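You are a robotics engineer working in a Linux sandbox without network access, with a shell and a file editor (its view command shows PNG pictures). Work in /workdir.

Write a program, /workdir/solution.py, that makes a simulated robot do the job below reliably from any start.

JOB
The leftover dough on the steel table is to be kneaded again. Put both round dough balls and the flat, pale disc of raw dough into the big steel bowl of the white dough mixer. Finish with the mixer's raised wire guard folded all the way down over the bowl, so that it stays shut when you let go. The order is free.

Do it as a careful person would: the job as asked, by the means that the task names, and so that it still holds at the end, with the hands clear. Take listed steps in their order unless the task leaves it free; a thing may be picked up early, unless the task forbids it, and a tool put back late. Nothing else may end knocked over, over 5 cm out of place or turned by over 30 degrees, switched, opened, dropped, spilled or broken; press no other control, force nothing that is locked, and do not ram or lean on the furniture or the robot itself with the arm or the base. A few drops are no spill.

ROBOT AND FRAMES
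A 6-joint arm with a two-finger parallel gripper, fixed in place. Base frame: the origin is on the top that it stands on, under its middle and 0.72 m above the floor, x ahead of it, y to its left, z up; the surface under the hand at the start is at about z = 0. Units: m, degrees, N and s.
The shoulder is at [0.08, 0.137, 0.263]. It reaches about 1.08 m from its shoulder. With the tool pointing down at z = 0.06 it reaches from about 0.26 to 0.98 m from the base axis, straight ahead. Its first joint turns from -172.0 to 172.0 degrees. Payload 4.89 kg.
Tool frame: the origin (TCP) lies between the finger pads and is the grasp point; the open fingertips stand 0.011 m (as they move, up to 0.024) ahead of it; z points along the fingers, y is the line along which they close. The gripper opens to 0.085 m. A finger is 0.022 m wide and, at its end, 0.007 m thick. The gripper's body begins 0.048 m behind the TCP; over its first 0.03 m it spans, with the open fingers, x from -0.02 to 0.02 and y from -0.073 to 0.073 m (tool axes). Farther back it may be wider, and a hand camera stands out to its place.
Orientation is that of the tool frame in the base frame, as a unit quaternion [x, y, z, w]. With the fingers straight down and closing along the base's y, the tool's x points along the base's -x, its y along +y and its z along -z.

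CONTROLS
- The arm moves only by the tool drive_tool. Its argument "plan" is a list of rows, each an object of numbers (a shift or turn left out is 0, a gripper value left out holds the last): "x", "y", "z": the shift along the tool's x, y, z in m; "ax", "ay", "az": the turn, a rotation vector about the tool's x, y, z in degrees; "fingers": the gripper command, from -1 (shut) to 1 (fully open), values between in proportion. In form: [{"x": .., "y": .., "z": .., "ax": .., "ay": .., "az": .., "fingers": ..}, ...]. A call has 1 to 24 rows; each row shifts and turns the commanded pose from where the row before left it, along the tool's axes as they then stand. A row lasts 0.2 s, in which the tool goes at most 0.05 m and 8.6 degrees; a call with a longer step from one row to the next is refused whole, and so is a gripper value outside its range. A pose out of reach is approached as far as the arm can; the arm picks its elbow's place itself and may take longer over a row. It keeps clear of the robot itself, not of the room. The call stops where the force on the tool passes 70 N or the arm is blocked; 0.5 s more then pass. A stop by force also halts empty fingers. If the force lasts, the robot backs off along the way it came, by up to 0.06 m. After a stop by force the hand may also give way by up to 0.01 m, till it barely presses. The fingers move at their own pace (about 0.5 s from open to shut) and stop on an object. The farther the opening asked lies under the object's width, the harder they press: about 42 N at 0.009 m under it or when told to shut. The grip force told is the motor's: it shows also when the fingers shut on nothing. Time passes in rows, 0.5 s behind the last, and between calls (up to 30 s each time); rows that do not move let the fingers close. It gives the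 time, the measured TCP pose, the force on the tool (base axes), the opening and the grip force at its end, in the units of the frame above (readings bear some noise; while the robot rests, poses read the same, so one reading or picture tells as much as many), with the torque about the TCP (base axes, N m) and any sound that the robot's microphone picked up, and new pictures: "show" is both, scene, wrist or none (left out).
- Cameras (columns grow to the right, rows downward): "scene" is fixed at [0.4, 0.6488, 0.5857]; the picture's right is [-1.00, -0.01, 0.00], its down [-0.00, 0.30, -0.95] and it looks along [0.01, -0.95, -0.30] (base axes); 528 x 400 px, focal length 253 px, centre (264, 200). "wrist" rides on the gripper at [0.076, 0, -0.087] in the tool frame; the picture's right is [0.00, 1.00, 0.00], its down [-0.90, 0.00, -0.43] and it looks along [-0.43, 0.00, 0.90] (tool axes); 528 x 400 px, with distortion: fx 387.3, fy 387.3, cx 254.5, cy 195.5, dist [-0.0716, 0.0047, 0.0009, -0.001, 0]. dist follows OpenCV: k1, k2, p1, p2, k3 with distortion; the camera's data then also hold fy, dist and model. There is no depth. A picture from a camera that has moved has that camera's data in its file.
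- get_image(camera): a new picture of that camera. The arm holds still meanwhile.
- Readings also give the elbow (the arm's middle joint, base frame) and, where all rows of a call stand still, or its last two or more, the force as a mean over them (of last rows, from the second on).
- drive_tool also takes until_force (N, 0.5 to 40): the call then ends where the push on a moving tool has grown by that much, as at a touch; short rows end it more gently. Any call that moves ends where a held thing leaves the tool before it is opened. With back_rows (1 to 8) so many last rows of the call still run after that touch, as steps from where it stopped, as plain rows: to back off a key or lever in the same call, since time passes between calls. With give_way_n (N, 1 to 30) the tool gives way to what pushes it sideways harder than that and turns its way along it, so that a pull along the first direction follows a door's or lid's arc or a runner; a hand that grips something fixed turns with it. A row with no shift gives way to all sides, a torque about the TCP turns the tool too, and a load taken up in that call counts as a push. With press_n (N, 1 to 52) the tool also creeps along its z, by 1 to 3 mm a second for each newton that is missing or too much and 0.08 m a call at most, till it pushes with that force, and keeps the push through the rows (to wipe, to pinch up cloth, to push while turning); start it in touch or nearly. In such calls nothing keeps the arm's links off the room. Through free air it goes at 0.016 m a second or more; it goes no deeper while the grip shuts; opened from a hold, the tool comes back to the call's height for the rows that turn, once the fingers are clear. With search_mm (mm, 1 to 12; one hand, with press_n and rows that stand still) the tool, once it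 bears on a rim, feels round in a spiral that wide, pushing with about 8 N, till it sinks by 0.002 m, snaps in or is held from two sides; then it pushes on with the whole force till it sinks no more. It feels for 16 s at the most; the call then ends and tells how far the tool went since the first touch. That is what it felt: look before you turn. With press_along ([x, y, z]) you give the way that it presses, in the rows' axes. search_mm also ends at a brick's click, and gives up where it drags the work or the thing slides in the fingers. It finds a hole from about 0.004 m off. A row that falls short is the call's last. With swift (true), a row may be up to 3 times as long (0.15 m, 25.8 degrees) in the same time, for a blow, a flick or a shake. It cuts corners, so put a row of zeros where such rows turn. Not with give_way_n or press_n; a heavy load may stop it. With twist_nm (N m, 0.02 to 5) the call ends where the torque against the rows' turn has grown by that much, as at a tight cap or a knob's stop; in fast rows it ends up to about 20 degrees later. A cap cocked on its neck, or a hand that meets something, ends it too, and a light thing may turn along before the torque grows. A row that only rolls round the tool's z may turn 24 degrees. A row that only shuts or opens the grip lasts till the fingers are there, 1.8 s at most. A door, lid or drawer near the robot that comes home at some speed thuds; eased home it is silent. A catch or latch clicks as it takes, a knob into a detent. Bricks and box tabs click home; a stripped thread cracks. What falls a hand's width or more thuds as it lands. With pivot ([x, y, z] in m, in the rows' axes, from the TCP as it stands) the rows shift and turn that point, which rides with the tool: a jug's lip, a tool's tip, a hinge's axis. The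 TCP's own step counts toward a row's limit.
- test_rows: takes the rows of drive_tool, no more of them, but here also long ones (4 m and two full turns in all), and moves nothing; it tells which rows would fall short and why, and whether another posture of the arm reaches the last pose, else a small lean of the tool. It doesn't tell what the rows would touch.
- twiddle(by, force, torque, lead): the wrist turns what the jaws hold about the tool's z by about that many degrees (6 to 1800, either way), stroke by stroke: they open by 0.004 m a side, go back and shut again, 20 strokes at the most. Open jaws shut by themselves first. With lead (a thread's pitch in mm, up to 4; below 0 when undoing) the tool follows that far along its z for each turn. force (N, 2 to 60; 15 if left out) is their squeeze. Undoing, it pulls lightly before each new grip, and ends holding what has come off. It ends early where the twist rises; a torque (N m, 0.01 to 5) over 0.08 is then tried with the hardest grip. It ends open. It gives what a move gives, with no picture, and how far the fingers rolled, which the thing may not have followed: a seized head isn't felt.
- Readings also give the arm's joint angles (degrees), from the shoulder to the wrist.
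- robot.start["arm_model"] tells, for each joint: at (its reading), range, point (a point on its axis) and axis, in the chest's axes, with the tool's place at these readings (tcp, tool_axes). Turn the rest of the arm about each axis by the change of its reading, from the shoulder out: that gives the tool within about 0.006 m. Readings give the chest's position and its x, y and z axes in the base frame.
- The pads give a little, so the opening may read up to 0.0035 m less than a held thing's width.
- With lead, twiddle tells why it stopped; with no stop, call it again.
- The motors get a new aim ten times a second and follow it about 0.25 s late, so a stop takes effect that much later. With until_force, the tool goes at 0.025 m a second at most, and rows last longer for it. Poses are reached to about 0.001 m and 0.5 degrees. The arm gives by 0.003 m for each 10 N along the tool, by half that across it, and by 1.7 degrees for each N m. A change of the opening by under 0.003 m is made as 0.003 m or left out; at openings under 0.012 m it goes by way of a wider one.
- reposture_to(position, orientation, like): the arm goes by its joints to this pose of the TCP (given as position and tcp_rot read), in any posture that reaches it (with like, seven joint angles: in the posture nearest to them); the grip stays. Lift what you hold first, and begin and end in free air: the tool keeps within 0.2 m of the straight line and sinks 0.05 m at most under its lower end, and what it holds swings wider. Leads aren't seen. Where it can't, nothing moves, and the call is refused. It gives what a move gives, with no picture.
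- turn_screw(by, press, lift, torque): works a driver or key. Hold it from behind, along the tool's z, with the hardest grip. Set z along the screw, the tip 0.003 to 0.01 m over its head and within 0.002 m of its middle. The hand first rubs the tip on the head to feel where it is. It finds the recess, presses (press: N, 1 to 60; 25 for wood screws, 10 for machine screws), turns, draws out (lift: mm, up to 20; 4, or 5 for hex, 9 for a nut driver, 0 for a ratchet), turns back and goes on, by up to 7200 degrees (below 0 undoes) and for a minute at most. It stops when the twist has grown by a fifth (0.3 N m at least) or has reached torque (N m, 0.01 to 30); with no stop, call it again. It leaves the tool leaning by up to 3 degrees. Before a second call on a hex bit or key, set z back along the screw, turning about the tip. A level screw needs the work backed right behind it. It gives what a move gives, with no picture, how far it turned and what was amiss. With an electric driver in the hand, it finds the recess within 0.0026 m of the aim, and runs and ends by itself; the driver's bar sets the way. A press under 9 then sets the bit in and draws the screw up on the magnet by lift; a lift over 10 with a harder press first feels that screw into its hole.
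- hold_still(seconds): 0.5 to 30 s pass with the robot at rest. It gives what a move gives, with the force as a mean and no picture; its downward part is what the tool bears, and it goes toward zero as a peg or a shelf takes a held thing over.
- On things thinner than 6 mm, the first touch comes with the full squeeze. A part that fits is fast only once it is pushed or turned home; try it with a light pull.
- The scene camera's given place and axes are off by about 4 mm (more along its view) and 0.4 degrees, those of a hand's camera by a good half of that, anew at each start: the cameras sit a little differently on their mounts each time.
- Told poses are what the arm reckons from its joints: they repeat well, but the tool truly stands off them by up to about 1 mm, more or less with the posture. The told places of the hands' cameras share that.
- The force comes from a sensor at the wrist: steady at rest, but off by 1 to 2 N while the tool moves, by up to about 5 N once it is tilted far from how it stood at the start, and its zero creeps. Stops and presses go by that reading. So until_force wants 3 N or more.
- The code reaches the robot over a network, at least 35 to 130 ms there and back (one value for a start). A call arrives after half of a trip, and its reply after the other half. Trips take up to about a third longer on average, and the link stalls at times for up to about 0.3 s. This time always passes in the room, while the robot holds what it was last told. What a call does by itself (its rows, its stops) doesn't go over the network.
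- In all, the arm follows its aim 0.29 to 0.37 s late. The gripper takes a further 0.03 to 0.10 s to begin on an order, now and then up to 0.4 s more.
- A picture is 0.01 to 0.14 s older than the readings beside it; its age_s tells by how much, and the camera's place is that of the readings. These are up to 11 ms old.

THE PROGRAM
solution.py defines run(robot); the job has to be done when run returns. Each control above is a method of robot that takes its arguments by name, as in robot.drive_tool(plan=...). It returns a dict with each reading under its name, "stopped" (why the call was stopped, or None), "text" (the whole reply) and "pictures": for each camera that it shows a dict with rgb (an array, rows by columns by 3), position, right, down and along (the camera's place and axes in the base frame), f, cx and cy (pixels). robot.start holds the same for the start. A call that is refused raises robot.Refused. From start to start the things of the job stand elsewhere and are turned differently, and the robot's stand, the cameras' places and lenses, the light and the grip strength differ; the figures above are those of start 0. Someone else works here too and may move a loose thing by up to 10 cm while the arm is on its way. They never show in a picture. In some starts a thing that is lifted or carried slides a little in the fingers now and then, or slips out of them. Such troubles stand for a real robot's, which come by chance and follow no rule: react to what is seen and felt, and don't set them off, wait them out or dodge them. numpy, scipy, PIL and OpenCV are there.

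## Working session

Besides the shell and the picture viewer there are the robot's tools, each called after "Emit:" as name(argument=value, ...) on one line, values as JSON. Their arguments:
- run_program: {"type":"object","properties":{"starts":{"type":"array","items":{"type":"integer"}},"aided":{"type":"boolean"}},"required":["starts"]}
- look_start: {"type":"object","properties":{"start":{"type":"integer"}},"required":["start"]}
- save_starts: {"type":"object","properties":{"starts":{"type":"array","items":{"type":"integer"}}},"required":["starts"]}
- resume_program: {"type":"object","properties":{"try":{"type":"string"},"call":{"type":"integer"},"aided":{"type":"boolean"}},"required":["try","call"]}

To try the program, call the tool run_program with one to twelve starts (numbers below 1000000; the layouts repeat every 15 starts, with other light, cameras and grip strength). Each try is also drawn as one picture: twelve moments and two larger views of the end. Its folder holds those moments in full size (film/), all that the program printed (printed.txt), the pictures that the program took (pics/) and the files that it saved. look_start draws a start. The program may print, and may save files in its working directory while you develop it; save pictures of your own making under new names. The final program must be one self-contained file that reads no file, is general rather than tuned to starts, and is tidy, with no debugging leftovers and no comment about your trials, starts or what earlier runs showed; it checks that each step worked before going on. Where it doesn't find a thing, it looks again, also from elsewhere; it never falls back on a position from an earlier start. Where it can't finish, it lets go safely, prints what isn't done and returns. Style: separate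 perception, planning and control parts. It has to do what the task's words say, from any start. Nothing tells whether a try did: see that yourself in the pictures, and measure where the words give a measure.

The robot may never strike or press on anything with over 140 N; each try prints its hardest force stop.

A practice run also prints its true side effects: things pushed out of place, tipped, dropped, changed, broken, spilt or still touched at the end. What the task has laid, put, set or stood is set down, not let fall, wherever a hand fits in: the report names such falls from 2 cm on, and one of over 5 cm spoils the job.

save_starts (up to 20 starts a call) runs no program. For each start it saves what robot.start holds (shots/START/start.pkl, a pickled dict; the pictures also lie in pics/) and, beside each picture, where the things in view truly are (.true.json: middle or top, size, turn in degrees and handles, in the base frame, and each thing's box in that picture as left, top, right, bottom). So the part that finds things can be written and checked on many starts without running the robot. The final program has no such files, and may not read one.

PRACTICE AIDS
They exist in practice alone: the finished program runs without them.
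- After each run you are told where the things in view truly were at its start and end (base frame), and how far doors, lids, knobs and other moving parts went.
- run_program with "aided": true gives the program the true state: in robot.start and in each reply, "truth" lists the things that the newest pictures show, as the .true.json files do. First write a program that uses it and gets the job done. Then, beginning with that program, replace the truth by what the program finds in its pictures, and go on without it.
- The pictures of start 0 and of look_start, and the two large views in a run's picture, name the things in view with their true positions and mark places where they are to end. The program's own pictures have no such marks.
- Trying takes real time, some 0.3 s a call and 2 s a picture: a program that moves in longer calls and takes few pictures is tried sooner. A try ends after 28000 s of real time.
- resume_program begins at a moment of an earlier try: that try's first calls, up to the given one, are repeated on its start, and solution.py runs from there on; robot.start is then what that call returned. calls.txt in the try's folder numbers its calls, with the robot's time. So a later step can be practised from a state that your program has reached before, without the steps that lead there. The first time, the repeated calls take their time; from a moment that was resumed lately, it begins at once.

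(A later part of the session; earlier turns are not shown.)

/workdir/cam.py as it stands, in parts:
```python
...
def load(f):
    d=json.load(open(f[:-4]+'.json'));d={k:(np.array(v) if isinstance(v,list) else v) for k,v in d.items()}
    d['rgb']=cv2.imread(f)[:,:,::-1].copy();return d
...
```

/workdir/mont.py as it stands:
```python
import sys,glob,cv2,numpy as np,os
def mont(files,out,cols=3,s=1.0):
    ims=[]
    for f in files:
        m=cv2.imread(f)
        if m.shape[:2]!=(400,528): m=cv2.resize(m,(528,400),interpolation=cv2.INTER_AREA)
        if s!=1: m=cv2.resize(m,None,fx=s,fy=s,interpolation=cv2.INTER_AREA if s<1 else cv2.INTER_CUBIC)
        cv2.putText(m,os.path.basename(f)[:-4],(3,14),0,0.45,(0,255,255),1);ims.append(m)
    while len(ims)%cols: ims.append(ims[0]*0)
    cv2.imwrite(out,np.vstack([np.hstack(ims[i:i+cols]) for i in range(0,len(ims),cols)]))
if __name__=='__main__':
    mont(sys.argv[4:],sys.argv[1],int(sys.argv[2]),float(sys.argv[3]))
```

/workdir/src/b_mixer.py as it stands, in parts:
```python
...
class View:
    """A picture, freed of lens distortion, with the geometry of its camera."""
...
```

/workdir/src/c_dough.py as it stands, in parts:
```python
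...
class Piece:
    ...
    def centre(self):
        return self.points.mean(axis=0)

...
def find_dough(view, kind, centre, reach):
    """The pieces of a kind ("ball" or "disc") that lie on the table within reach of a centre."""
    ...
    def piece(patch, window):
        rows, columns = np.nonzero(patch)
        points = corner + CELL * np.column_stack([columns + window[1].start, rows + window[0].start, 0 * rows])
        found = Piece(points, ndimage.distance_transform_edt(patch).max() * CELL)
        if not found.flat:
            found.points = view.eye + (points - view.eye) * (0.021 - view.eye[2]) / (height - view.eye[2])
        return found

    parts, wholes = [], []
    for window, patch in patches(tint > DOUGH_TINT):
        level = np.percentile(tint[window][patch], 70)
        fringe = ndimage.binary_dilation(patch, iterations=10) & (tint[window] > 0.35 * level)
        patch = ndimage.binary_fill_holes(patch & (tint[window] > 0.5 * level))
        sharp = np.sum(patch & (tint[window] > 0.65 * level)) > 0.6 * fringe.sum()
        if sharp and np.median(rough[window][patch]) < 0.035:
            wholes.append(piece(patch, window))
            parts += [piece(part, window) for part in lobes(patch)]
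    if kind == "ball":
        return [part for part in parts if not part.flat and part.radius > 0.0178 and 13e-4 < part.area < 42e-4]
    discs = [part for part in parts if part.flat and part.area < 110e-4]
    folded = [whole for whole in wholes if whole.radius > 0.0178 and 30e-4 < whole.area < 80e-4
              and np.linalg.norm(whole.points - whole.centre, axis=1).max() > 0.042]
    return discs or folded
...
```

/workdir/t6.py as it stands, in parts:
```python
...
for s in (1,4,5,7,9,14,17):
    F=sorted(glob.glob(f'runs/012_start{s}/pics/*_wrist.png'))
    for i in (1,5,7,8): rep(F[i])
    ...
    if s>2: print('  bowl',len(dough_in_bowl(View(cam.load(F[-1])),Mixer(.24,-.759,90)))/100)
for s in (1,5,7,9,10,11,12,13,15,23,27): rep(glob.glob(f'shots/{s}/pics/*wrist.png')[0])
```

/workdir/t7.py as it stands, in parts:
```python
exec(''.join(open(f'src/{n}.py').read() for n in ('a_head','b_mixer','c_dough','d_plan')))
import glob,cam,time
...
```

```bash
cd /workdir; wc -l src/*; cut -c1-190 runs/015_start0/log.txt; grep '#' runs/015_start12/log.txt | cut -c1-150
```

```text
   52 src/a_head.py
  155 src/b_mixer.py
  135 src/c_dough.py
  185 src/d_plan.py
  322 src/e_ctrl.py
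   11 src/z_debug.py
  860 total
t4.5 p[0.2408, -0.2859, 0.5] F[0.1, -0.4, 0.8] w0.0853 g0.1 q[-76.0, -39.4, 0.0, 119.2, 109.1, 96.6, 11.7]  
# mixer Mixer(x=(0.23933562510519502), y=(-0.7615057281361163), facing=(89.92088563410485)) 0.4144755164491767
t7.4 p[0.2393, -0.5015, 0.6599] F[-0.2, -0.1, 0.8] w0.0853 g0.0 q[-83.8, -1.9, 0.0, 66.9, 84.9, 92.4, 6.1]  
# mixer Mixer(x=(0.23946123225224164), y=(-0.7611154561482356), facing=(89.94829954538389)) 0.4125107486760952
t10.8 p[0.2403, -0.3311, 0.4802] F[-0.5, 0.2, -0.5] w0.0853 g0.0 q[-83.7, -6.8, 0.0, 88.5, 61.8, 88.0, 5.9]  
# search [(([ 0.17 , -0.372,  0.012]), (0.048), 76)]
# again [ 0.17  -0.372  0.012] 0.048 76
t13.2 p[0.1695, -0.3721, 0.2999] F[-0.2, 0.4, 0.0] w0.0853 g0.0 q[-93.9, -14.1, 0.0, 123.8, 109.4, 89.9, -4.0]  
# again [ 0.169 -0.373  0.012] 0.048 75
t15.8 p[0.168, -0.3742, 0.1101] F[-0.2, 0.4, -0.1] w0.0853 g0.0 q[-94.0, 7.7, 0.0, 140.3, 148.3, 90.0, -3.7]  
# again [ 0.169 -0.372  0.012] 0.047 73
# Grasp(middle=([ 0.1685, -0.3721,  0.0015]), width=(0.09500808241172023), yaw=(89.94829954538389), lean=0)
t17.1 p[0.1868, -0.3729, 0.0769] F[-0.3, -0.4, 0.1] w0.0853 g0.0 q[-87.3, 15.4, 0.0, 139.6, 154.9, 96.0, 2.5]  
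t20.3 p[0.179, -0.3718, 0.0175] F[-0.4, -0.5, 1.0] w0.0853 g0.4 q[-88.4, 27.0, 0.0, 140.9, 167.8, 96.0, 1.7]  
t22.7 p[0.1616, -0.3719, 0.0268] F[2.0, 0.4, 1.9] w0.046 g3.0 q[-91.1, 24.8, 0.0, 141.8, 166.7, 95.9, -1.1]  
t23.9 p[0.1614, -0.3717, 0.0259] F[-0.4, 0.0, 0.2] w0.058 g0.1 q[-91.1, 25.1, 0.0, 141.8, 166.9, 96.0, -1.1]  
t25.3 p[0.1642, -0.3715, 0.0503] F[-0.4, 0.5, -0.5] w0.058 g0.0 q[-90.7, 19.9, 0.0, 141.5, 161.5, 96.0, -0.7]  
t26.5 p[0.1681, -0.372, 0.1106] F[-0.2, 0.2, -0.6] w0.0853 g0.0 q[-94.0, 7.4, 0.0, 140.5, 148.0, 90.0, -3.9]  
# again [ 0.156 -0.372  0.012] 0.036 70
# Grasp(middle=([ 0.152 , -0.3719,  0.0015]), width=(0.07299636090871466), yaw=(89.94829954538389), lean=0)
t28.1 p[0.1522, -0.372, 0.0724] F[0.5, 0.1, 0.3] w0.0853 g0.0 q[-96.6, 14.3, 0.0, 142.4, 156.6, 90.0, -6.5]  
t31.3 p[0.1523, -0.3724, 0.0126] F[0.2, 0.4, -0.2] w0.0853 g0.1 q[-96.6, 27.2, 0.0, 143.1, 170.1, 90.0, -6.5]  
t34.9 p[0.1516, -0.3713, 0.0254] F[0.0, 0.3, 0.0] w0.0328 g4.2 q[-96.6, 24.3, 0.0, 143.4, 167.8, 90.0, -6.8]  
t36.5 p[0.1517, -0.372, 0.105] F[0.2, 0.5, -1.5] w0.0324 g1.8 q[-96.6, 7.9, 0.0, 141.3, 149.3, 90.0, -6.8]  
# place 149.9482995453839 [0.01   0.08   0.0631] [ 0.  0. -1.]
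t42.3 p[0.2494, -0.6816, 0.0977] F[-0.3, 0.0, -0.8] w0.032 g1.1 q[-85.3, 42.0, 0.0, 85.5, 127.3, 90.1, -55.0]  
t44.6 p[0.2503, -0.6813, 0.0641] F[-0.1, 0.0, 2.4] w0.032 g1.8 q[-85.3, 44.9, 0.0, 86.2, 130.9, 90.1, -55.4]  
t46.0 p[0.2502, -0.6811, 0.063] F[-0.6, 0.8, 0.1] w0.0853 g0.1 q[-85.3, 45.0, 0.0, 86.2, 131.0, 90.1, -55.4]  
t47.6 p[0.2501, -0.6807, 0.0976] F[-0.3, 0.6, -0.5] w0.0853 g0.1 q[-85.3, 42.0, 0.0, 85.6, 127.4, 90.1, -55.4]  
t49.4 p[0.2491, -0.6809, 0.2703] F[0.0, 0.4, -1.2] w0.0853 g0.1 q[-85.5, 31.0, 0.0, 76.1, 107.2, 89.6, -55.6]  
t51.8 p[0.2401, -0.6006, 0.3296] F[-0.1, 0.0, 0.1] w0.0853 g0.2 q[-85.4, 16.3, 0.0, 89.5, 109.8, 90.6, 4.8]  
# bowl 0.0 66.03
t54.3 p[0.2398, -0.331, 0.4803] F[-0.9, -0.1, -0.7] w0.0853 g0.1 q[-83.7, -7.1, 0.0, 88.8, 62.3, 88.0, 6.0]  
# search [(([ 0.323, -0.405,  0.021]), (0.028), 26), (([ 0.357, -0.245,  0.021]), (0.027), 24), (([ 0.178, -0.108,  0.021]), (0.019), 24)]
# again [ 0.323 -0.405  0.021] 0.027 26
t56.9 p[0.3224, -0.4036, 0.2995] F[-0.8, 0.4, -0.1] w0.0853 g0.0 q[-73.3, 0.1, 0.0, 111.7, 111.2, 89.6, 16.5]  
# again [ 0.325 -0.407  0.021] 0.028 26
t59.5 p[0.3243, -0.4072, 0.1094] F[0.1, -0.4, 0.5] w0.0853 g0.0 q[-72.9, 18.3, 0.0, 125.2, 143.6, 90.3, 17.1]  
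# again [ 0.326 -0.408  0.021] 0.028 29
# Grasp(middle=([ 0.325 , -0.4083,  0.004 ]), width=(0.053278570912412504), yaw=(89.94829954538389), lean=0)
t60.8 p[0.3246, -0.4089, 0.0755] F[-0.3, 0.4, -0.2] w0.0853 g0.0 q[-73.1, 23.1, 0.0, 126.2, 149.5, 89.8, 17.3]  
t64.2 p[0.3247, -0.4081, 0.0152] F[-0.8, 0.2, 0.5] w0.0853 g0.0 q[-73.1, 32.1, 0.0, 126.9, 159.2, 89.9, 16.8]  
t67.6 p[0.325, -0.4083, 0.0276] F[-0.1, 0.6, 0.0] w0.0332 g4.4 q[-72.9, 30.2, 0.0, 126.5, 156.6, 90.2, 17.0]  
t69.2 p[0.3249, -0.4077, 0.1078] F[0.0, 0.4, -1.3] w0.0328 g2.3 q[-73.1, 18.5, 0.0, 125.2, 143.7, 89.7, 17.3]  
# place 74.94829954538389 [-0.06    0.03    0.0686] [-0.0002 -0.1736 -0.9848]
t74.9 p[0.1803, -0.7254, 0.1039] F[-0.3, -0.1, -0.3] w0.0324 g1.5 q[-91.1, 42.0, 0.0, 88.4, 140.2, 90.0, 14.0]  
t77.3 p[0.1794, -0.7316, 0.0682] F[-0.3, 0.6, 0.0] w0.0324 g1.2 q[-91.2, 45.7, 0.0, 88.0, 144.1, 90.0, 13.9]  
t78.7 p[0.1794, -0.7316, 0.0681] F[0.2, 0.7, 0.7] w0.0848 g0.0 q[-91.2, 45.7, 0.0, 88.1, 144.1, 90.0, 13.9]  
t80.3 p[0.1793, -0.7253, 0.1023] F[-0.3, 0.2, -0.4] w0.0848 g0.0 q[-91.2, 42.0, 0.0, 88.8, 141.2, 90.0, 13.9]  
t82.1 p[0.1792, -0.6959, 0.27] F[-0.7, 0.1, 0.1] w0.0848 g0.2 q[-91.2, 26.7, 0.0, 86.0, 122.7, 89.9, 13.9]  
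t83.5 p[0.2389, -0.602, 0.3311] F[0.7, 0.0, -0.1] w0.0848 g0.1 q[-85.7, 16.3, 0.0, 89.4, 109.7, 90.2, 4.4]  
# bowl 66.03 98.52
t86.0 p[0.2389, -0.3313, 0.4817] F[-1.2, 0.5, -0.8] w0.0848 g0.1 q[-84.0, -7.0, 0.0, 88.5, 61.8, 87.9, 5.5]  
# search [(([ 0.357, -0.245,  0.021]), (0.027), 24), (([ 0.179, -0.107,  0.021]), (0.019), 25)]
# again [ 0.357 -0.245  0.021] 0.027 24
t88.7 p[0.3569, -0.2433, 0.3002] F[-0.6, 0.5, -0.2] w0.0848 g0.2 q[-60.0, -14.7, 0.0, 124.2, 108.9, 89.7, 30.1]  
# again [ 0.359 -0.245  0.021] 0.028 26
t91.5 p[0.358, -0.2459, 0.1097] F[0.0, 0.0, 0.3] w0.0848 g0.0 q[-59.8, 7.4, 0.0, 140.7, 148.2, 90.0, 30.3]  
# again [ 0.359 -0.246  0.021] 0.029 29
# Grasp(middle=([ 0.3587, -0.2459,  0.004 ]), width=(0.05518369726168654), yaw=(89.94829954538389), lean=0)
t92.8 p[0.3591, -0.2457, 0.0753] F[-0.6, 0.3, 0.3] w0.0848 g0.1 q[-59.6, 14.1, 0.0, 141.9, 156.1, 90.1, 30.5]  
t96.2 p[0.3585, -0.2463, 0.0155] F[-0.4, 0.6, -0.5] w0.0848 g0.1 q[-59.8, 26.7, 0.0, 142.7, 169.5, 90.0, 30.4]  
t101.0 p[0.3587, -0.2459, 0.0271] F[-0.7, 0.1, -0.1] w0.0324 g4.1 q[-59.8, 24.1, 0.0, 142.7, 166.7, 89.8, 30.3]  
t102.9 p[0.359, -0.2458, 0.1078] F[-0.7, 0.1, -1.1] w0.032 g2.4 q[-59.6, 7.9, 0.0, 140.5, 148.2, 90.1, 30.5]  
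# place 179.9482995453839 [0.09   0.03   0.0686] [-0.0002 -0.1736 -0.9848]
t108.9 p[0.3314, -0.7024, 0.2359] F[0.4, 0.1, -1.0] w0.032 g1.3 q[-78.5, 34.8, 0.0, 78.3, 122.8, 91.9, -78.5]  
t110.5 p[0.3314, -0.7252, 0.1026] F[-0.4, 0.2, -0.3] w0.032 g1.6 q[-78.9, 46.5, 0.0, 79.7, 135.9, 91.8, -78.9]  
t112.8 p[0.3287, -0.7316, 0.0687] F[0.8, -0.5, -0.4] w0.032 g1.5 q[-79.2, 49.9, 0.0, 79.1, 138.7, 91.8, -79.2]  
t114.2 p[0.3289, -0.7316, 0.0687] F[0.3, 0.2, 0.4] w0.0853 g0.0 q[-79.2, 49.9, 0.0, 79.1, 138.7, 91.7, -79.6]  
t115.8 p[0.3289, -0.7254, 0.1031] F[0.1, 0.3, 0.3] w0.0853 g0.0 q[-79.1, 46.3, 0.0, 79.9, 136.0, 91.7, -79.5]  
t117.6 p[0.33, -0.6953, 0.2697] F[0.1, 0.7, -0.2] w0.0853 g0.0 q[-78.3, 32.2, 0.0, 77.4, 119.5, 92.4, -78.3]  
t120.6 p[0.24, -0.6009, 0.3291] F[0.3, -0.4, -0.1] w0.0853 g0.0 q[-85.6, 16.3, 0.0, 89.6, 110.0, 90.2, 4.6]  
# bowl 98.52 138.61
t123.6 p[0.239, -0.5011, 0.6606] F[0.0, -0.2, 0.0] w0.0853 g0.0 q[-84.0, -1.8, 0.0, 66.7, 84.6, 91.9, 5.8]  
t126.8 p[0.2629, -0.7077, 0.7794] F[-0.7, -0.3, 1.7] w0.0853 g0.0 q[-83.0, 29.2, 0.0, 18.0, 87.3, 94.5, -84.8]  
# mixer Mixer(x=(0.24134341328167247), y=(-0.758994780006222), facing=(89.2621032297239)) 0.28877978625174033
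t129.6 p[0.2638, -0.7487, 0.7272] F[-0.9, -0.6, 1.7] w0.0304 g0.1 q[-83.2, 29.4, 0.0, 27.2, 96.5, 94.9, -84.2]  
t132.2 p[0.2639, -0.7773, 0.6932] F[-1.5, -0.8, 1.7] w0.0304 g0.1 q[-83.5, 31.2, 0.0, 30.2, 101.1, 94.8, -84.5]  
t137.8 p[0.267, -0.4922, 0.409] F[-2.1, 0.3, -0.9] w0.0308 g1.4 q[-75.7, -3.2, 0.0, 134.0, 192.8, 103.1, -83.0]  
t140.8 p[0.2672, -0.5467, 0.2398] F[-1.7, -0.9, -0.2] w0.0308 g1.6 q[-77.3, 36.7, 0.0, 133.1, 241.8, 102.4, -85.7]  
t143.6 p[0.2665, -0.5595, 0.2244] F[-1.6, -1.4, 2.4] w0.0304 g0.1 q[-77.4, 40.8, 0.0, 130.6, 244.6, 103.0, -86.0] stopped in row 10: the force on the tool changed by as much as was asked; th
t147.0 p[0.2665, -0.5374, 0.231] F[-2.0, -1.9, 1.9] w0.0304 g0.0 q[-76.7, 39.2, 0.0, 133.8, 246.2, 103.7, -85.9]  
t149.3 p[0.2669, -0.5638, 0.2536] F[-1.6, -0.8, 1.8] w0.0 g30.1 q[-77.5, 36.3, 0.0, 130.6, 240.6, 102.9, -86.2]  
t151.9 p[0.2664, -0.5651, 0.2321] F[-1.2, -1.5, 4.1] w0.0 g30.7 q[-77.9, 40.2, 0.0, 130.1, 244.1, 102.1, -86.5] stopped in row 10: the force on the tool changed by as much as was asked; the 
# press True 0.0038436264418300337
t153.6 p[0.2666, -0.5649, 0.232] F[-2.4, -1.7, 3.8] w0.0 g30.2 q[-77.6, 40.6, 0.0, 129.9, 244.7, 102.9, -86.7] stopped in row 4: the force on the tool changed by as much as was asked; the co
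# press True 0.0037436264418300447
t155.2 p[0.2664, -0.5649, 0.2319] F[1.1, -2.8, 30.8] w0.0 g30.3 q[-77.7, 40.7, 0.0, 129.9, 244.9, 102.6, -86.3]  
# press False 0.003643626441830028
t157.2 p[0.2662, -0.5366, 0.2556] F[-2.1, -1.7, 2.2] w0.0 g30.0 q[-76.7, 33.6, 0.0, 134.7, 240.2, 103.5, -86.1]  
t161.0 p[0.245, -0.3789, 0.36] F[-0.6, -1.4, 1.7] w0.0853 g0.1 q[-77.0, -23.5, 0.0, 142.7, 163.5, 99.3, 10.0]  
# guard 1.700000000000001 0.617745101683465
# mixer Mixer(x=(0.23577785939108697), y=(-0.7566050006167291), facing=(88.73885124309211)) 0.4046896962848691
# mixer Mixer(x=(0.23445776889558684), y=(-0.7572074031466528), facing=(89.96891233324406)) 0.4054231331685638
# search [(([ 0.166, -0.369,  0.012]), (0.048), 77)]
# again [ 0.166 -0.369  0.012] 0.048 77
# again [ 0.166 -0.37   0.012] 0.048 76
# again [ 0.166 -0.37   0.012] 0.047 74
# Grasp(middle=([ 0.1655, -0.3703,  0.0015]), width=(0.09700378379662963), yaw=(89.96891233324406), lean=0)
# again [ 0.15  -0.371  0.012] 0.039 71
# Grasp(middle=([ 0.1455, -0.3712,  0.0015]), width=(0.07800487175761572), yaw=(89.96891233324406), lean=0)
# place 149.96891233324408 [0.01   0.08   0.0631] [ 0.  0. -1.]
# bowl 0.0 59.949999999999996
# search [(([ 0.321, -0.402,  0.021]), (0.027), 26), (([ 0.355, -0.241,  0.021]), (0.027), 25), (([ 0.175, -0.103,  0.021]), (0.019), 25)]
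# again [ 0.321 -0.402  0.021] 0.028 26
# again [ 0.322 -0.404  0.021] 0.027 26
# again [ 0.323 -0.407  0.021] 0.029 30
# Grasp(middle=([ 0.322 , -0.4069,  0.004 ]), width=(0.05422216381051766), yaw=(89.96891233324406), lean=0)
# place 74.96891233324406 [-0.06    0.03    0.0686] [-0.0001 -0.1736 -0.9848]
# bowl 59.949999999999996 90.42999999999999
# search [(([ 0.355, -0.241,  0.021]), (0.027), 25), (([ 0.175, -0.102,  0.021]), (0.018), 24)]
# again [ 0.355 -0.241  0.021] 0.027 25
# again [ 0.356 -0.243  0.021] 0.028 27
# again [ 0.357 -0.245  0.021] 0.03 30
# Grasp(middle=([ 0.3562, -0.2446,  0.004 ]), width=(0.05612816358789835), yaw=(89.96891233324406), lean=0)
# place 179.96891233324408 [0.09   0.03   0.0686] [-0.0001 -0.1736 -0.9848]
# bowl 90.42999999999999 132.52
# mixer Mixer(x=(0.23691684170991453), y=(-0.7586109777315775), facing=(89.24678014263921)) 0.2804412872117293
# press True 0.003343626441830033
# press True 0.0032436264418300442
# press False 0.0031436264418300275
# guard 1.4000000000000017 0.6968631083827072
```

View /workdir/runs/015_start0/film.png

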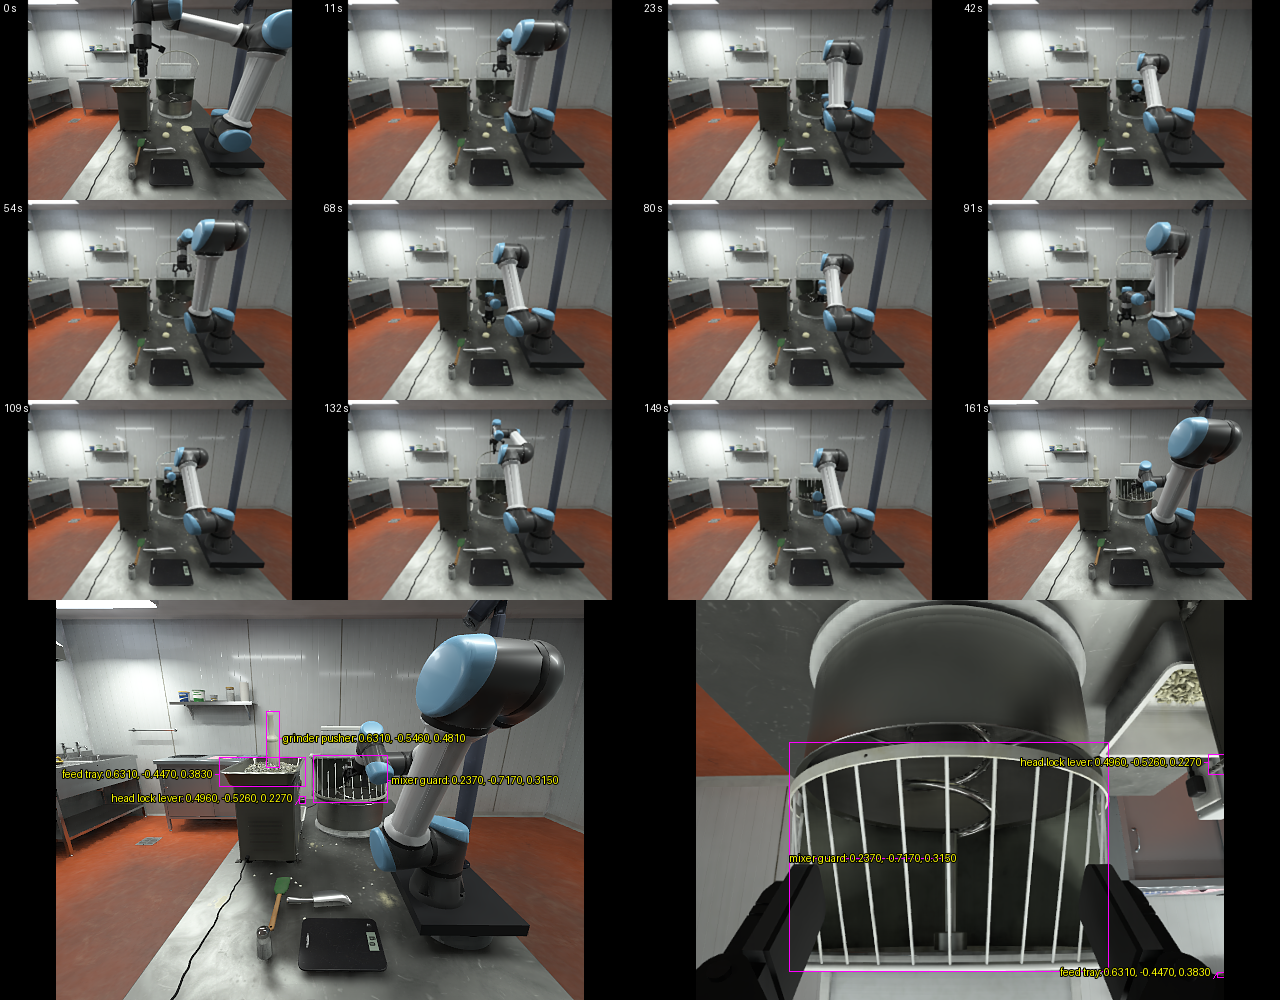

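```bash
cd /workdir; python3 mont.py v/a.png 6 0.6 $(ls runs/015_start0/pics/*_wrist.png | tail -n +4)
```

```text
(no output)
```

View /workdir/v/a.png

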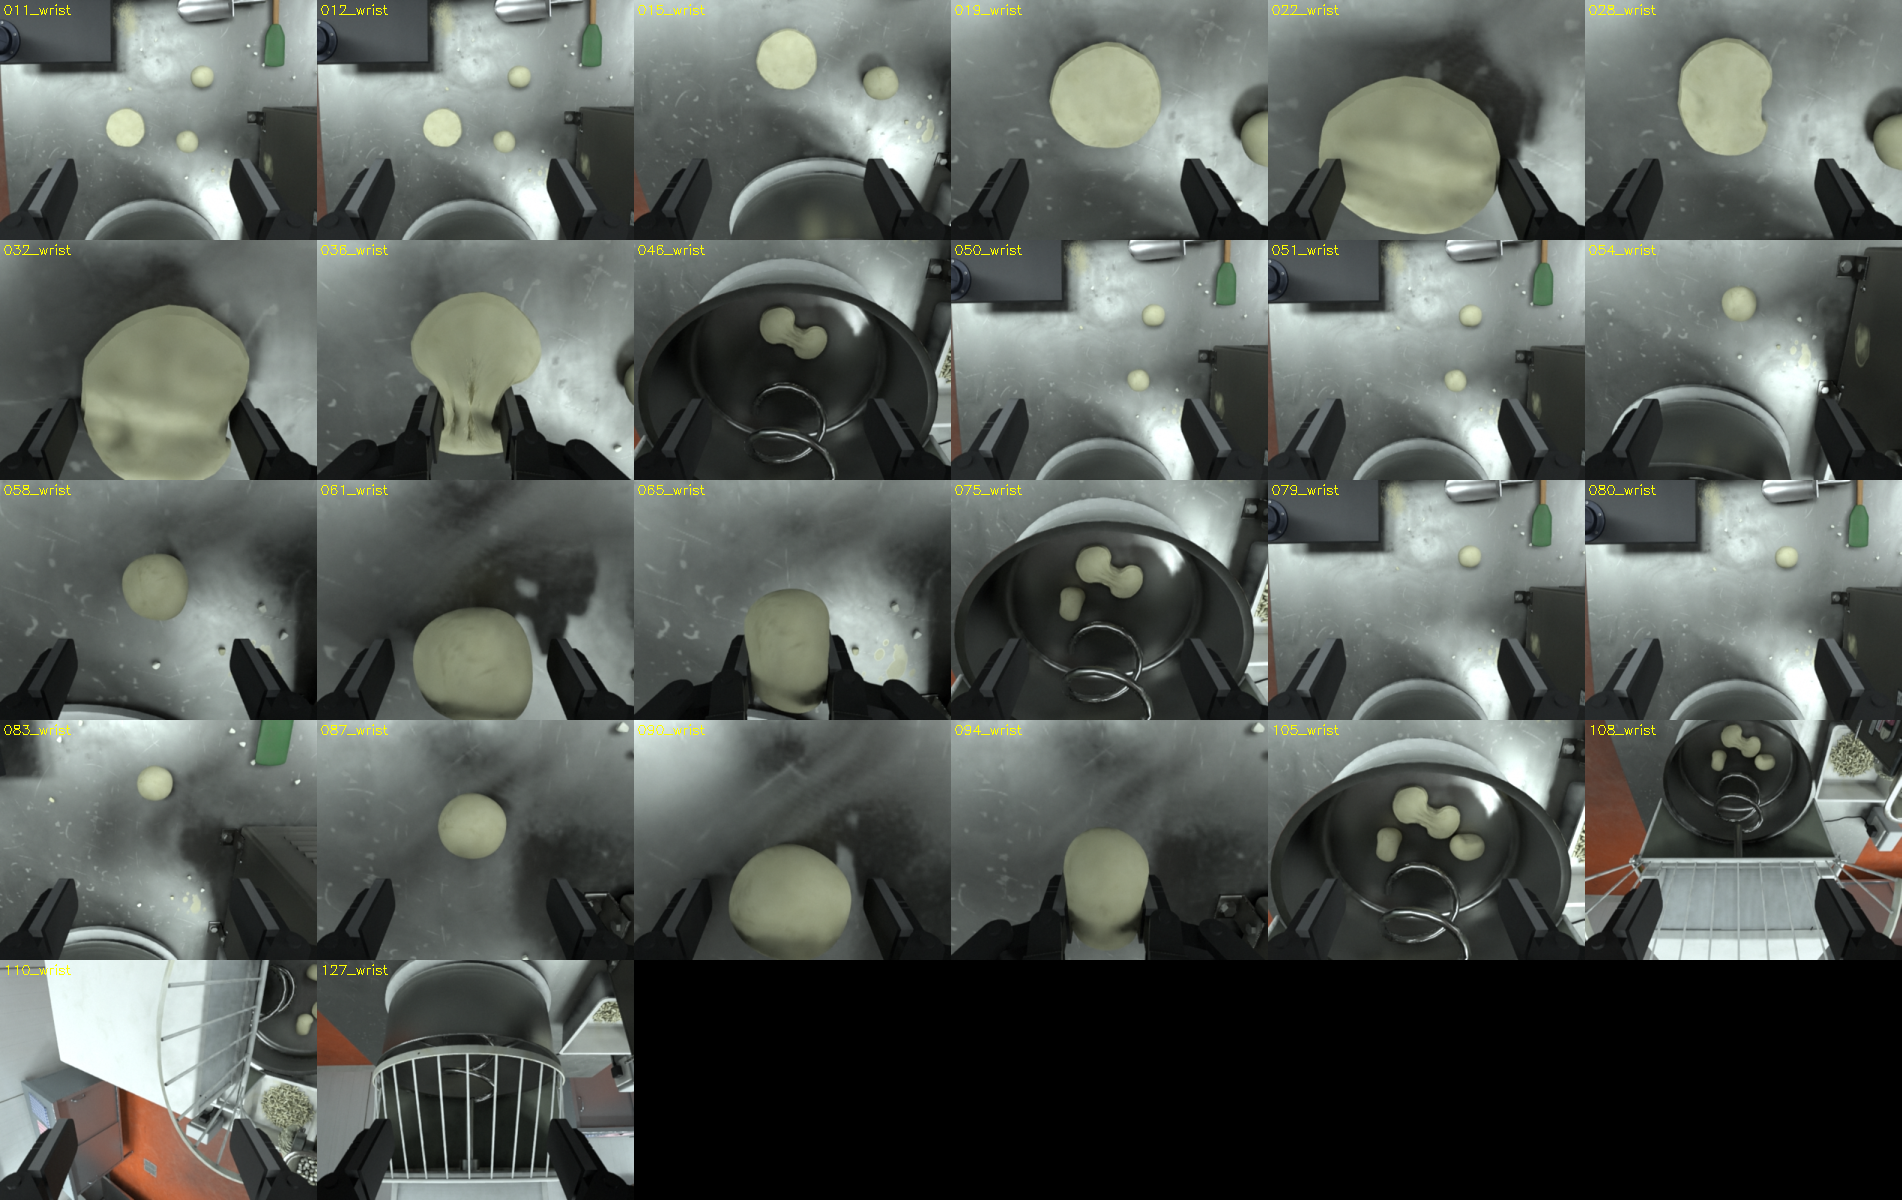

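```bash
cd /workdir; cat > t8.py <<'E'
src=''.join(open(f'src/{n}.py').read() for n in ('a_head','b_mixer','c_dough'))
src=src.replace("        if sharp and","        STAT(piece(patch,window),level,np.sum(patch & (tint[window] > 0.65 * level))/fringe.sum(),np.median(rough[window][patch]),np.median(rough[window][patch^ndimage.binary_erosion(patch,iterations=2)]),tint[window][ndimage.binary_erosion(patch,iterations=4)].std()/level)\n        if sharp and")
exec(src)
import glob,cam,sys
rows=[]
def STAT(p,*a):
    if p.area>12e-4 and p.radius>0.012: rows.append((f[5:],p.centre[:2],np.array([p.radius*1e3,p.area*1e4,*a])))
F=[f'runs/015_start{s}/pics/'+n for s in (0,) for n in ('011_wrist.png','054_wrist.png','058_wrist.png','019_wrist.png','105_wrist.png')]+[glob.glob(f'shots/{s}/pics/*wrist.png')[0] for s in (7,12,15,23,27,24,34)]+[sorted(glob.glob(f'runs/012_start{s}/pics/*_wrist.png'))[5] for s in (1,4,5,9,14,17)]
for f in F: find_dough(View(cam.load(f)),'ball',[.3,-.45],.5)
np.set_printoptions(precision=3,suppress=True)
for r in rows: print(r[0][:22],r[1],r[2])
E
python3 t8.py
```

```text
015_start0/pics/011_wr [ 0.533 -0.466] [13.    13.39   0.153  0.576  0.05   0.071  0.129]
015_start0/pics/011_wr [ 0.324 -0.404] [27.459 25.72   0.219  0.854  0.02   0.048  0.035]
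015_start0/pics/011_wr [ 0.17  -0.372] [47.676 75.95   0.234  0.911  0.005  0.08   0.038]
015_start0/pics/011_wr [ 0.358 -0.245] [26.683 24.36   0.226  0.856  0.02   0.026  0.041]
015_start0/pics/011_wr [ 0.177 -0.108] [18.974 26.86   0.165  0.589  0.014  0.023  0.157]
015_start0/pics/054_wr [ 0.539 -0.479] [14.318 19.37   0.139  0.598  0.032  0.071  0.158]
015_start0/pics/054_wr [ 0.325 -0.407] [27.659 25.84   0.205  0.907  0.013  0.042  0.033]
015_start0/pics/058_wr [ 0.326 -0.408] [28.443 28.85   0.202  0.943  0.006  0.024  0.04 ]
015_start0/pics/019_wr [ 0.169 -0.372] [46.615 72.4    0.207  0.968  0.003  0.046  0.041]
015_start0/pics/105_wr [ 0.254 -0.729] [ 34.015 162.98    0.194   0.81    0.017   0.153   0.095]
/7/pics/000_wrist.png [ 0.612 -0.734] [ 64.405 166.88    0.18    0.87    0.047   0.085   0.095]
/7/pics/000_wrist.png [ 0.533 -0.459] [13.    13.22   0.137  0.529  0.068  0.09   0.143]
/7/pics/000_wrist.png [ 0.324 -0.402] [27.203 24.48   0.201  0.816  0.031  0.078  0.058]
/7/pics/000_wrist.png [ 0.168 -0.37 ] [47.508 74.57   0.211  0.898  0.006  0.076  0.048]
/7/pics/000_wrist.png [ 0.357 -0.243] [26.249 24.68   0.198  0.805  0.039  0.089  0.055]
/7/pics/000_wrist.png [ 0.176 -0.102] [16.279 20.88   0.141  0.627  0.021  0.033  0.126]
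/12/pics/000_wrist.png [ 0.617 -0.741] [ 63.063 174.65    0.167   0.848   0.04    0.072   0.097]
/12/pics/000_wrist.png [ 0.323 -0.406] [27.659 25.35   0.183  0.805  0.031  0.074  0.059]
/12/pics/000_wrist.png [ 0.167 -0.374] [48.01  75.99   0.19   0.893  0.007  0.069  0.049]
/12/pics/000_wrist.png [ 0.356 -0.246] [26.833 25.33   0.179  0.796  0.037  0.076  0.064]
/12/pics/000_wrist.png [ 0.174 -0.106] [16.155 19.75   0.134  0.6    0.02   0.028  0.117]
/15/pics/000_wrist.png [ 0.607 -0.757] [ 46.669 130.44    0.171   0.835   0.048   0.067   0.099]
/15/pics/000_wrist.png [ 0.324 -0.409] [27.459 25.7    0.185  0.817  0.031  0.092  0.062]
/15/pics/000_wrist.png [ 0.188 -0.374] [25.179 40.34   0.185  0.877  0.005  0.05   0.05 ]
/15/pics/000_wrist.png [ 0.358 -0.247] [26.306 24.44   0.187  0.817  0.031  0.046  0.056]
/15/pics/000_wrist.png [ 0.18  -0.107] [14.142 17.85   0.148  0.669  0.017  0.016  0.118]
/23/pics/000_wrist.png [ 0.616 -0.737] [ 61.057 172.05    0.177   0.841   0.044   0.071   0.102]
/23/pics/000_wrist.png [ 0.324 -0.401] [27.803 25.96   0.192  0.809  0.035  0.088  0.061]
/23/pics/000_wrist.png [ 0.168 -0.368] [48.166 76.95   0.197  0.893  0.006  0.072  0.055]
/23/pics/000_wrist.png [ 0.358 -0.24 ] [27.203 25.47   0.197  0.794  0.038  0.085  0.066]
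/23/pics/000_wrist.png [ 0.176 -0.102] [17.464 20.95   0.144  0.604  0.026  0.032  0.135]
/27/pics/000_wrist.png [ 0.629 -0.739] [ 65.368 185.66    0.18    0.851   0.041   0.076   0.099]
/27/pics/000_wrist.png [ 0.541 -0.461] [13.153 13.99   0.14   0.528  0.067  0.082  0.152]
/27/pics/000_wrist.png [ 0.329 -0.404] [27.459 25.22   0.205  0.799  0.032  0.06   0.061]
/27/pics/000_wrist.png [ 0.172 -0.373] [48.27  77.19   0.211  0.891  0.006  0.067  0.051]
/27/pics/000_wrist.png [ 0.361 -0.243] [26.401 25.38   0.198  0.79   0.036  0.058  0.068]
/27/pics/000_wrist.png [ 0.177 -0.103] [17.117 23.94   0.151  0.629  0.022  0.033  0.136]
/24/pics/000_wrist.png [ 0.592 -0.704] [35.777 89.91   0.165  0.789  0.042  0.055  0.105]
/24/pics/000_wrist.png [ 0.322 -0.352] [27.313 25.48   0.183  0.818  0.034  0.073  0.059]
/24/pics/000_wrist.png [ 0.356 -0.191] [26.401 23.82   0.188  0.814  0.028  0.036  0.056]
/34/pics/000_wrist.png [ 0.621 -0.692] [ 64.14  176.06    0.157   0.852   0.042   0.06    0.095]
/34/pics/000_wrist.png [ 0.326 -0.356] [27.295 25.     0.17   0.814  0.031  0.071  0.058]
/34/pics/000_wrist.png [ 0.171 -0.323] [47.518 75.29   0.176  0.904  0.006  0.065  0.053]
/34/pics/000_wrist.png [ 0.36  -0.196] [26.683 25.52   0.173  0.804  0.039  0.08   0.059]
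/34/pics/000_wrist.png [ 0.179 -0.056] [15.    16.53   0.122  0.553  0.033  0.045  0.105]
012_start1/pics/012_wr [ 0.541 -0.468] [14.    18.15   0.152  0.548  0.05   0.082  0.154]
012_start1/pics/012_wr [ 0.326 -0.402] [27.659 26.21   0.218  0.874  0.019  0.058  0.036]
012_start1/pics/012_wr [ 0.171 -0.37 ] [48.01  77.02   0.225  0.926  0.005  0.063  0.037]
012_start1/pics/012_wr [ 0.36  -0.241] [27.203 25.11   0.222  0.882  0.017  0.026  0.036]
012_start4/pics/012_wr [ 0.536 -0.42 ] [14.    17.07   0.14   0.529  0.045  0.071  0.156]
012_start4/pics/012_wr [ 0.32  -0.353] [28.    26.49   0.199  0.871  0.019  0.047  0.046]
012_start4/pics/012_wr [ 0.164 -0.32 ] [48.415 78.42   0.198  0.925  0.005  0.069  0.042]
012_start4/pics/012_wr [ 0.354 -0.191] [27.295 25.55   0.2    0.877  0.016  0.027  0.038]
012_start5/pics/012_wr [ 0.542 -0.464] [14.    17.21   0.143  0.559  0.049  0.079  0.179]
012_start5/pics/012_wr [ 0.328 -0.4  ] [27.731 26.16   0.202  0.871  0.02   0.051  0.049]
012_start5/pics/012_wr [ 0.174 -0.367] [48.042 76.27   0.204  0.924  0.005  0.069  0.041]
012_start5/pics/012_wr [ 0.361 -0.239] [26.926 25.04   0.203  0.882  0.018  0.024  0.042]
012_start9/pics/012_wr [ 0.539 -0.417] [13.601 17.12   0.144  0.556  0.046  0.081  0.166]
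012_start9/pics/012_wr [ 0.324 -0.352] [27.659 26.14   0.209  0.873  0.019  0.049  0.04 ]
012_start9/pics/012_wr [ 0.168 -0.32 ] [48.042 77.46   0.217  0.925  0.005  0.07   0.038]
012_start9/pics/012_wr [ 0.357 -0.191] [27.    25.18   0.216  0.877  0.017  0.026  0.039]
012_start14/pics/012_w [ 0.536 -0.416] [13.038 15.84   0.139  0.585  0.042  0.071  0.162]
012_start14/pics/012_w [ 0.324 -0.351] [27.313 25.42   0.196  0.866  0.018  0.057  0.04 ]
012_start14/pics/012_w [ 0.17  -0.318] [47.202 75.39   0.2    0.924  0.005  0.064  0.035]
012_start14/pics/012_w [ 0.358 -0.191] [26.683 24.64   0.201  0.874  0.019  0.027  0.04 ]
012_start17/pics/012_w [ 0.543 -0.47 ] [15.133 20.05   0.158  0.495  0.055  0.072  0.176]
012_start17/pics/012_w [ 0.328 -0.403] [27.857 26.35   0.211  0.864  0.019  0.066  0.048]
012_start17/pics/012_w [ 0.173 -0.371] [48.01  76.99   0.213  0.923  0.005  0.076  0.042]
012_start17/pics/012_w [ 0.361 -0.243] [27.    25.18   0.213  0.878  0.018  0.027  0.041]
```

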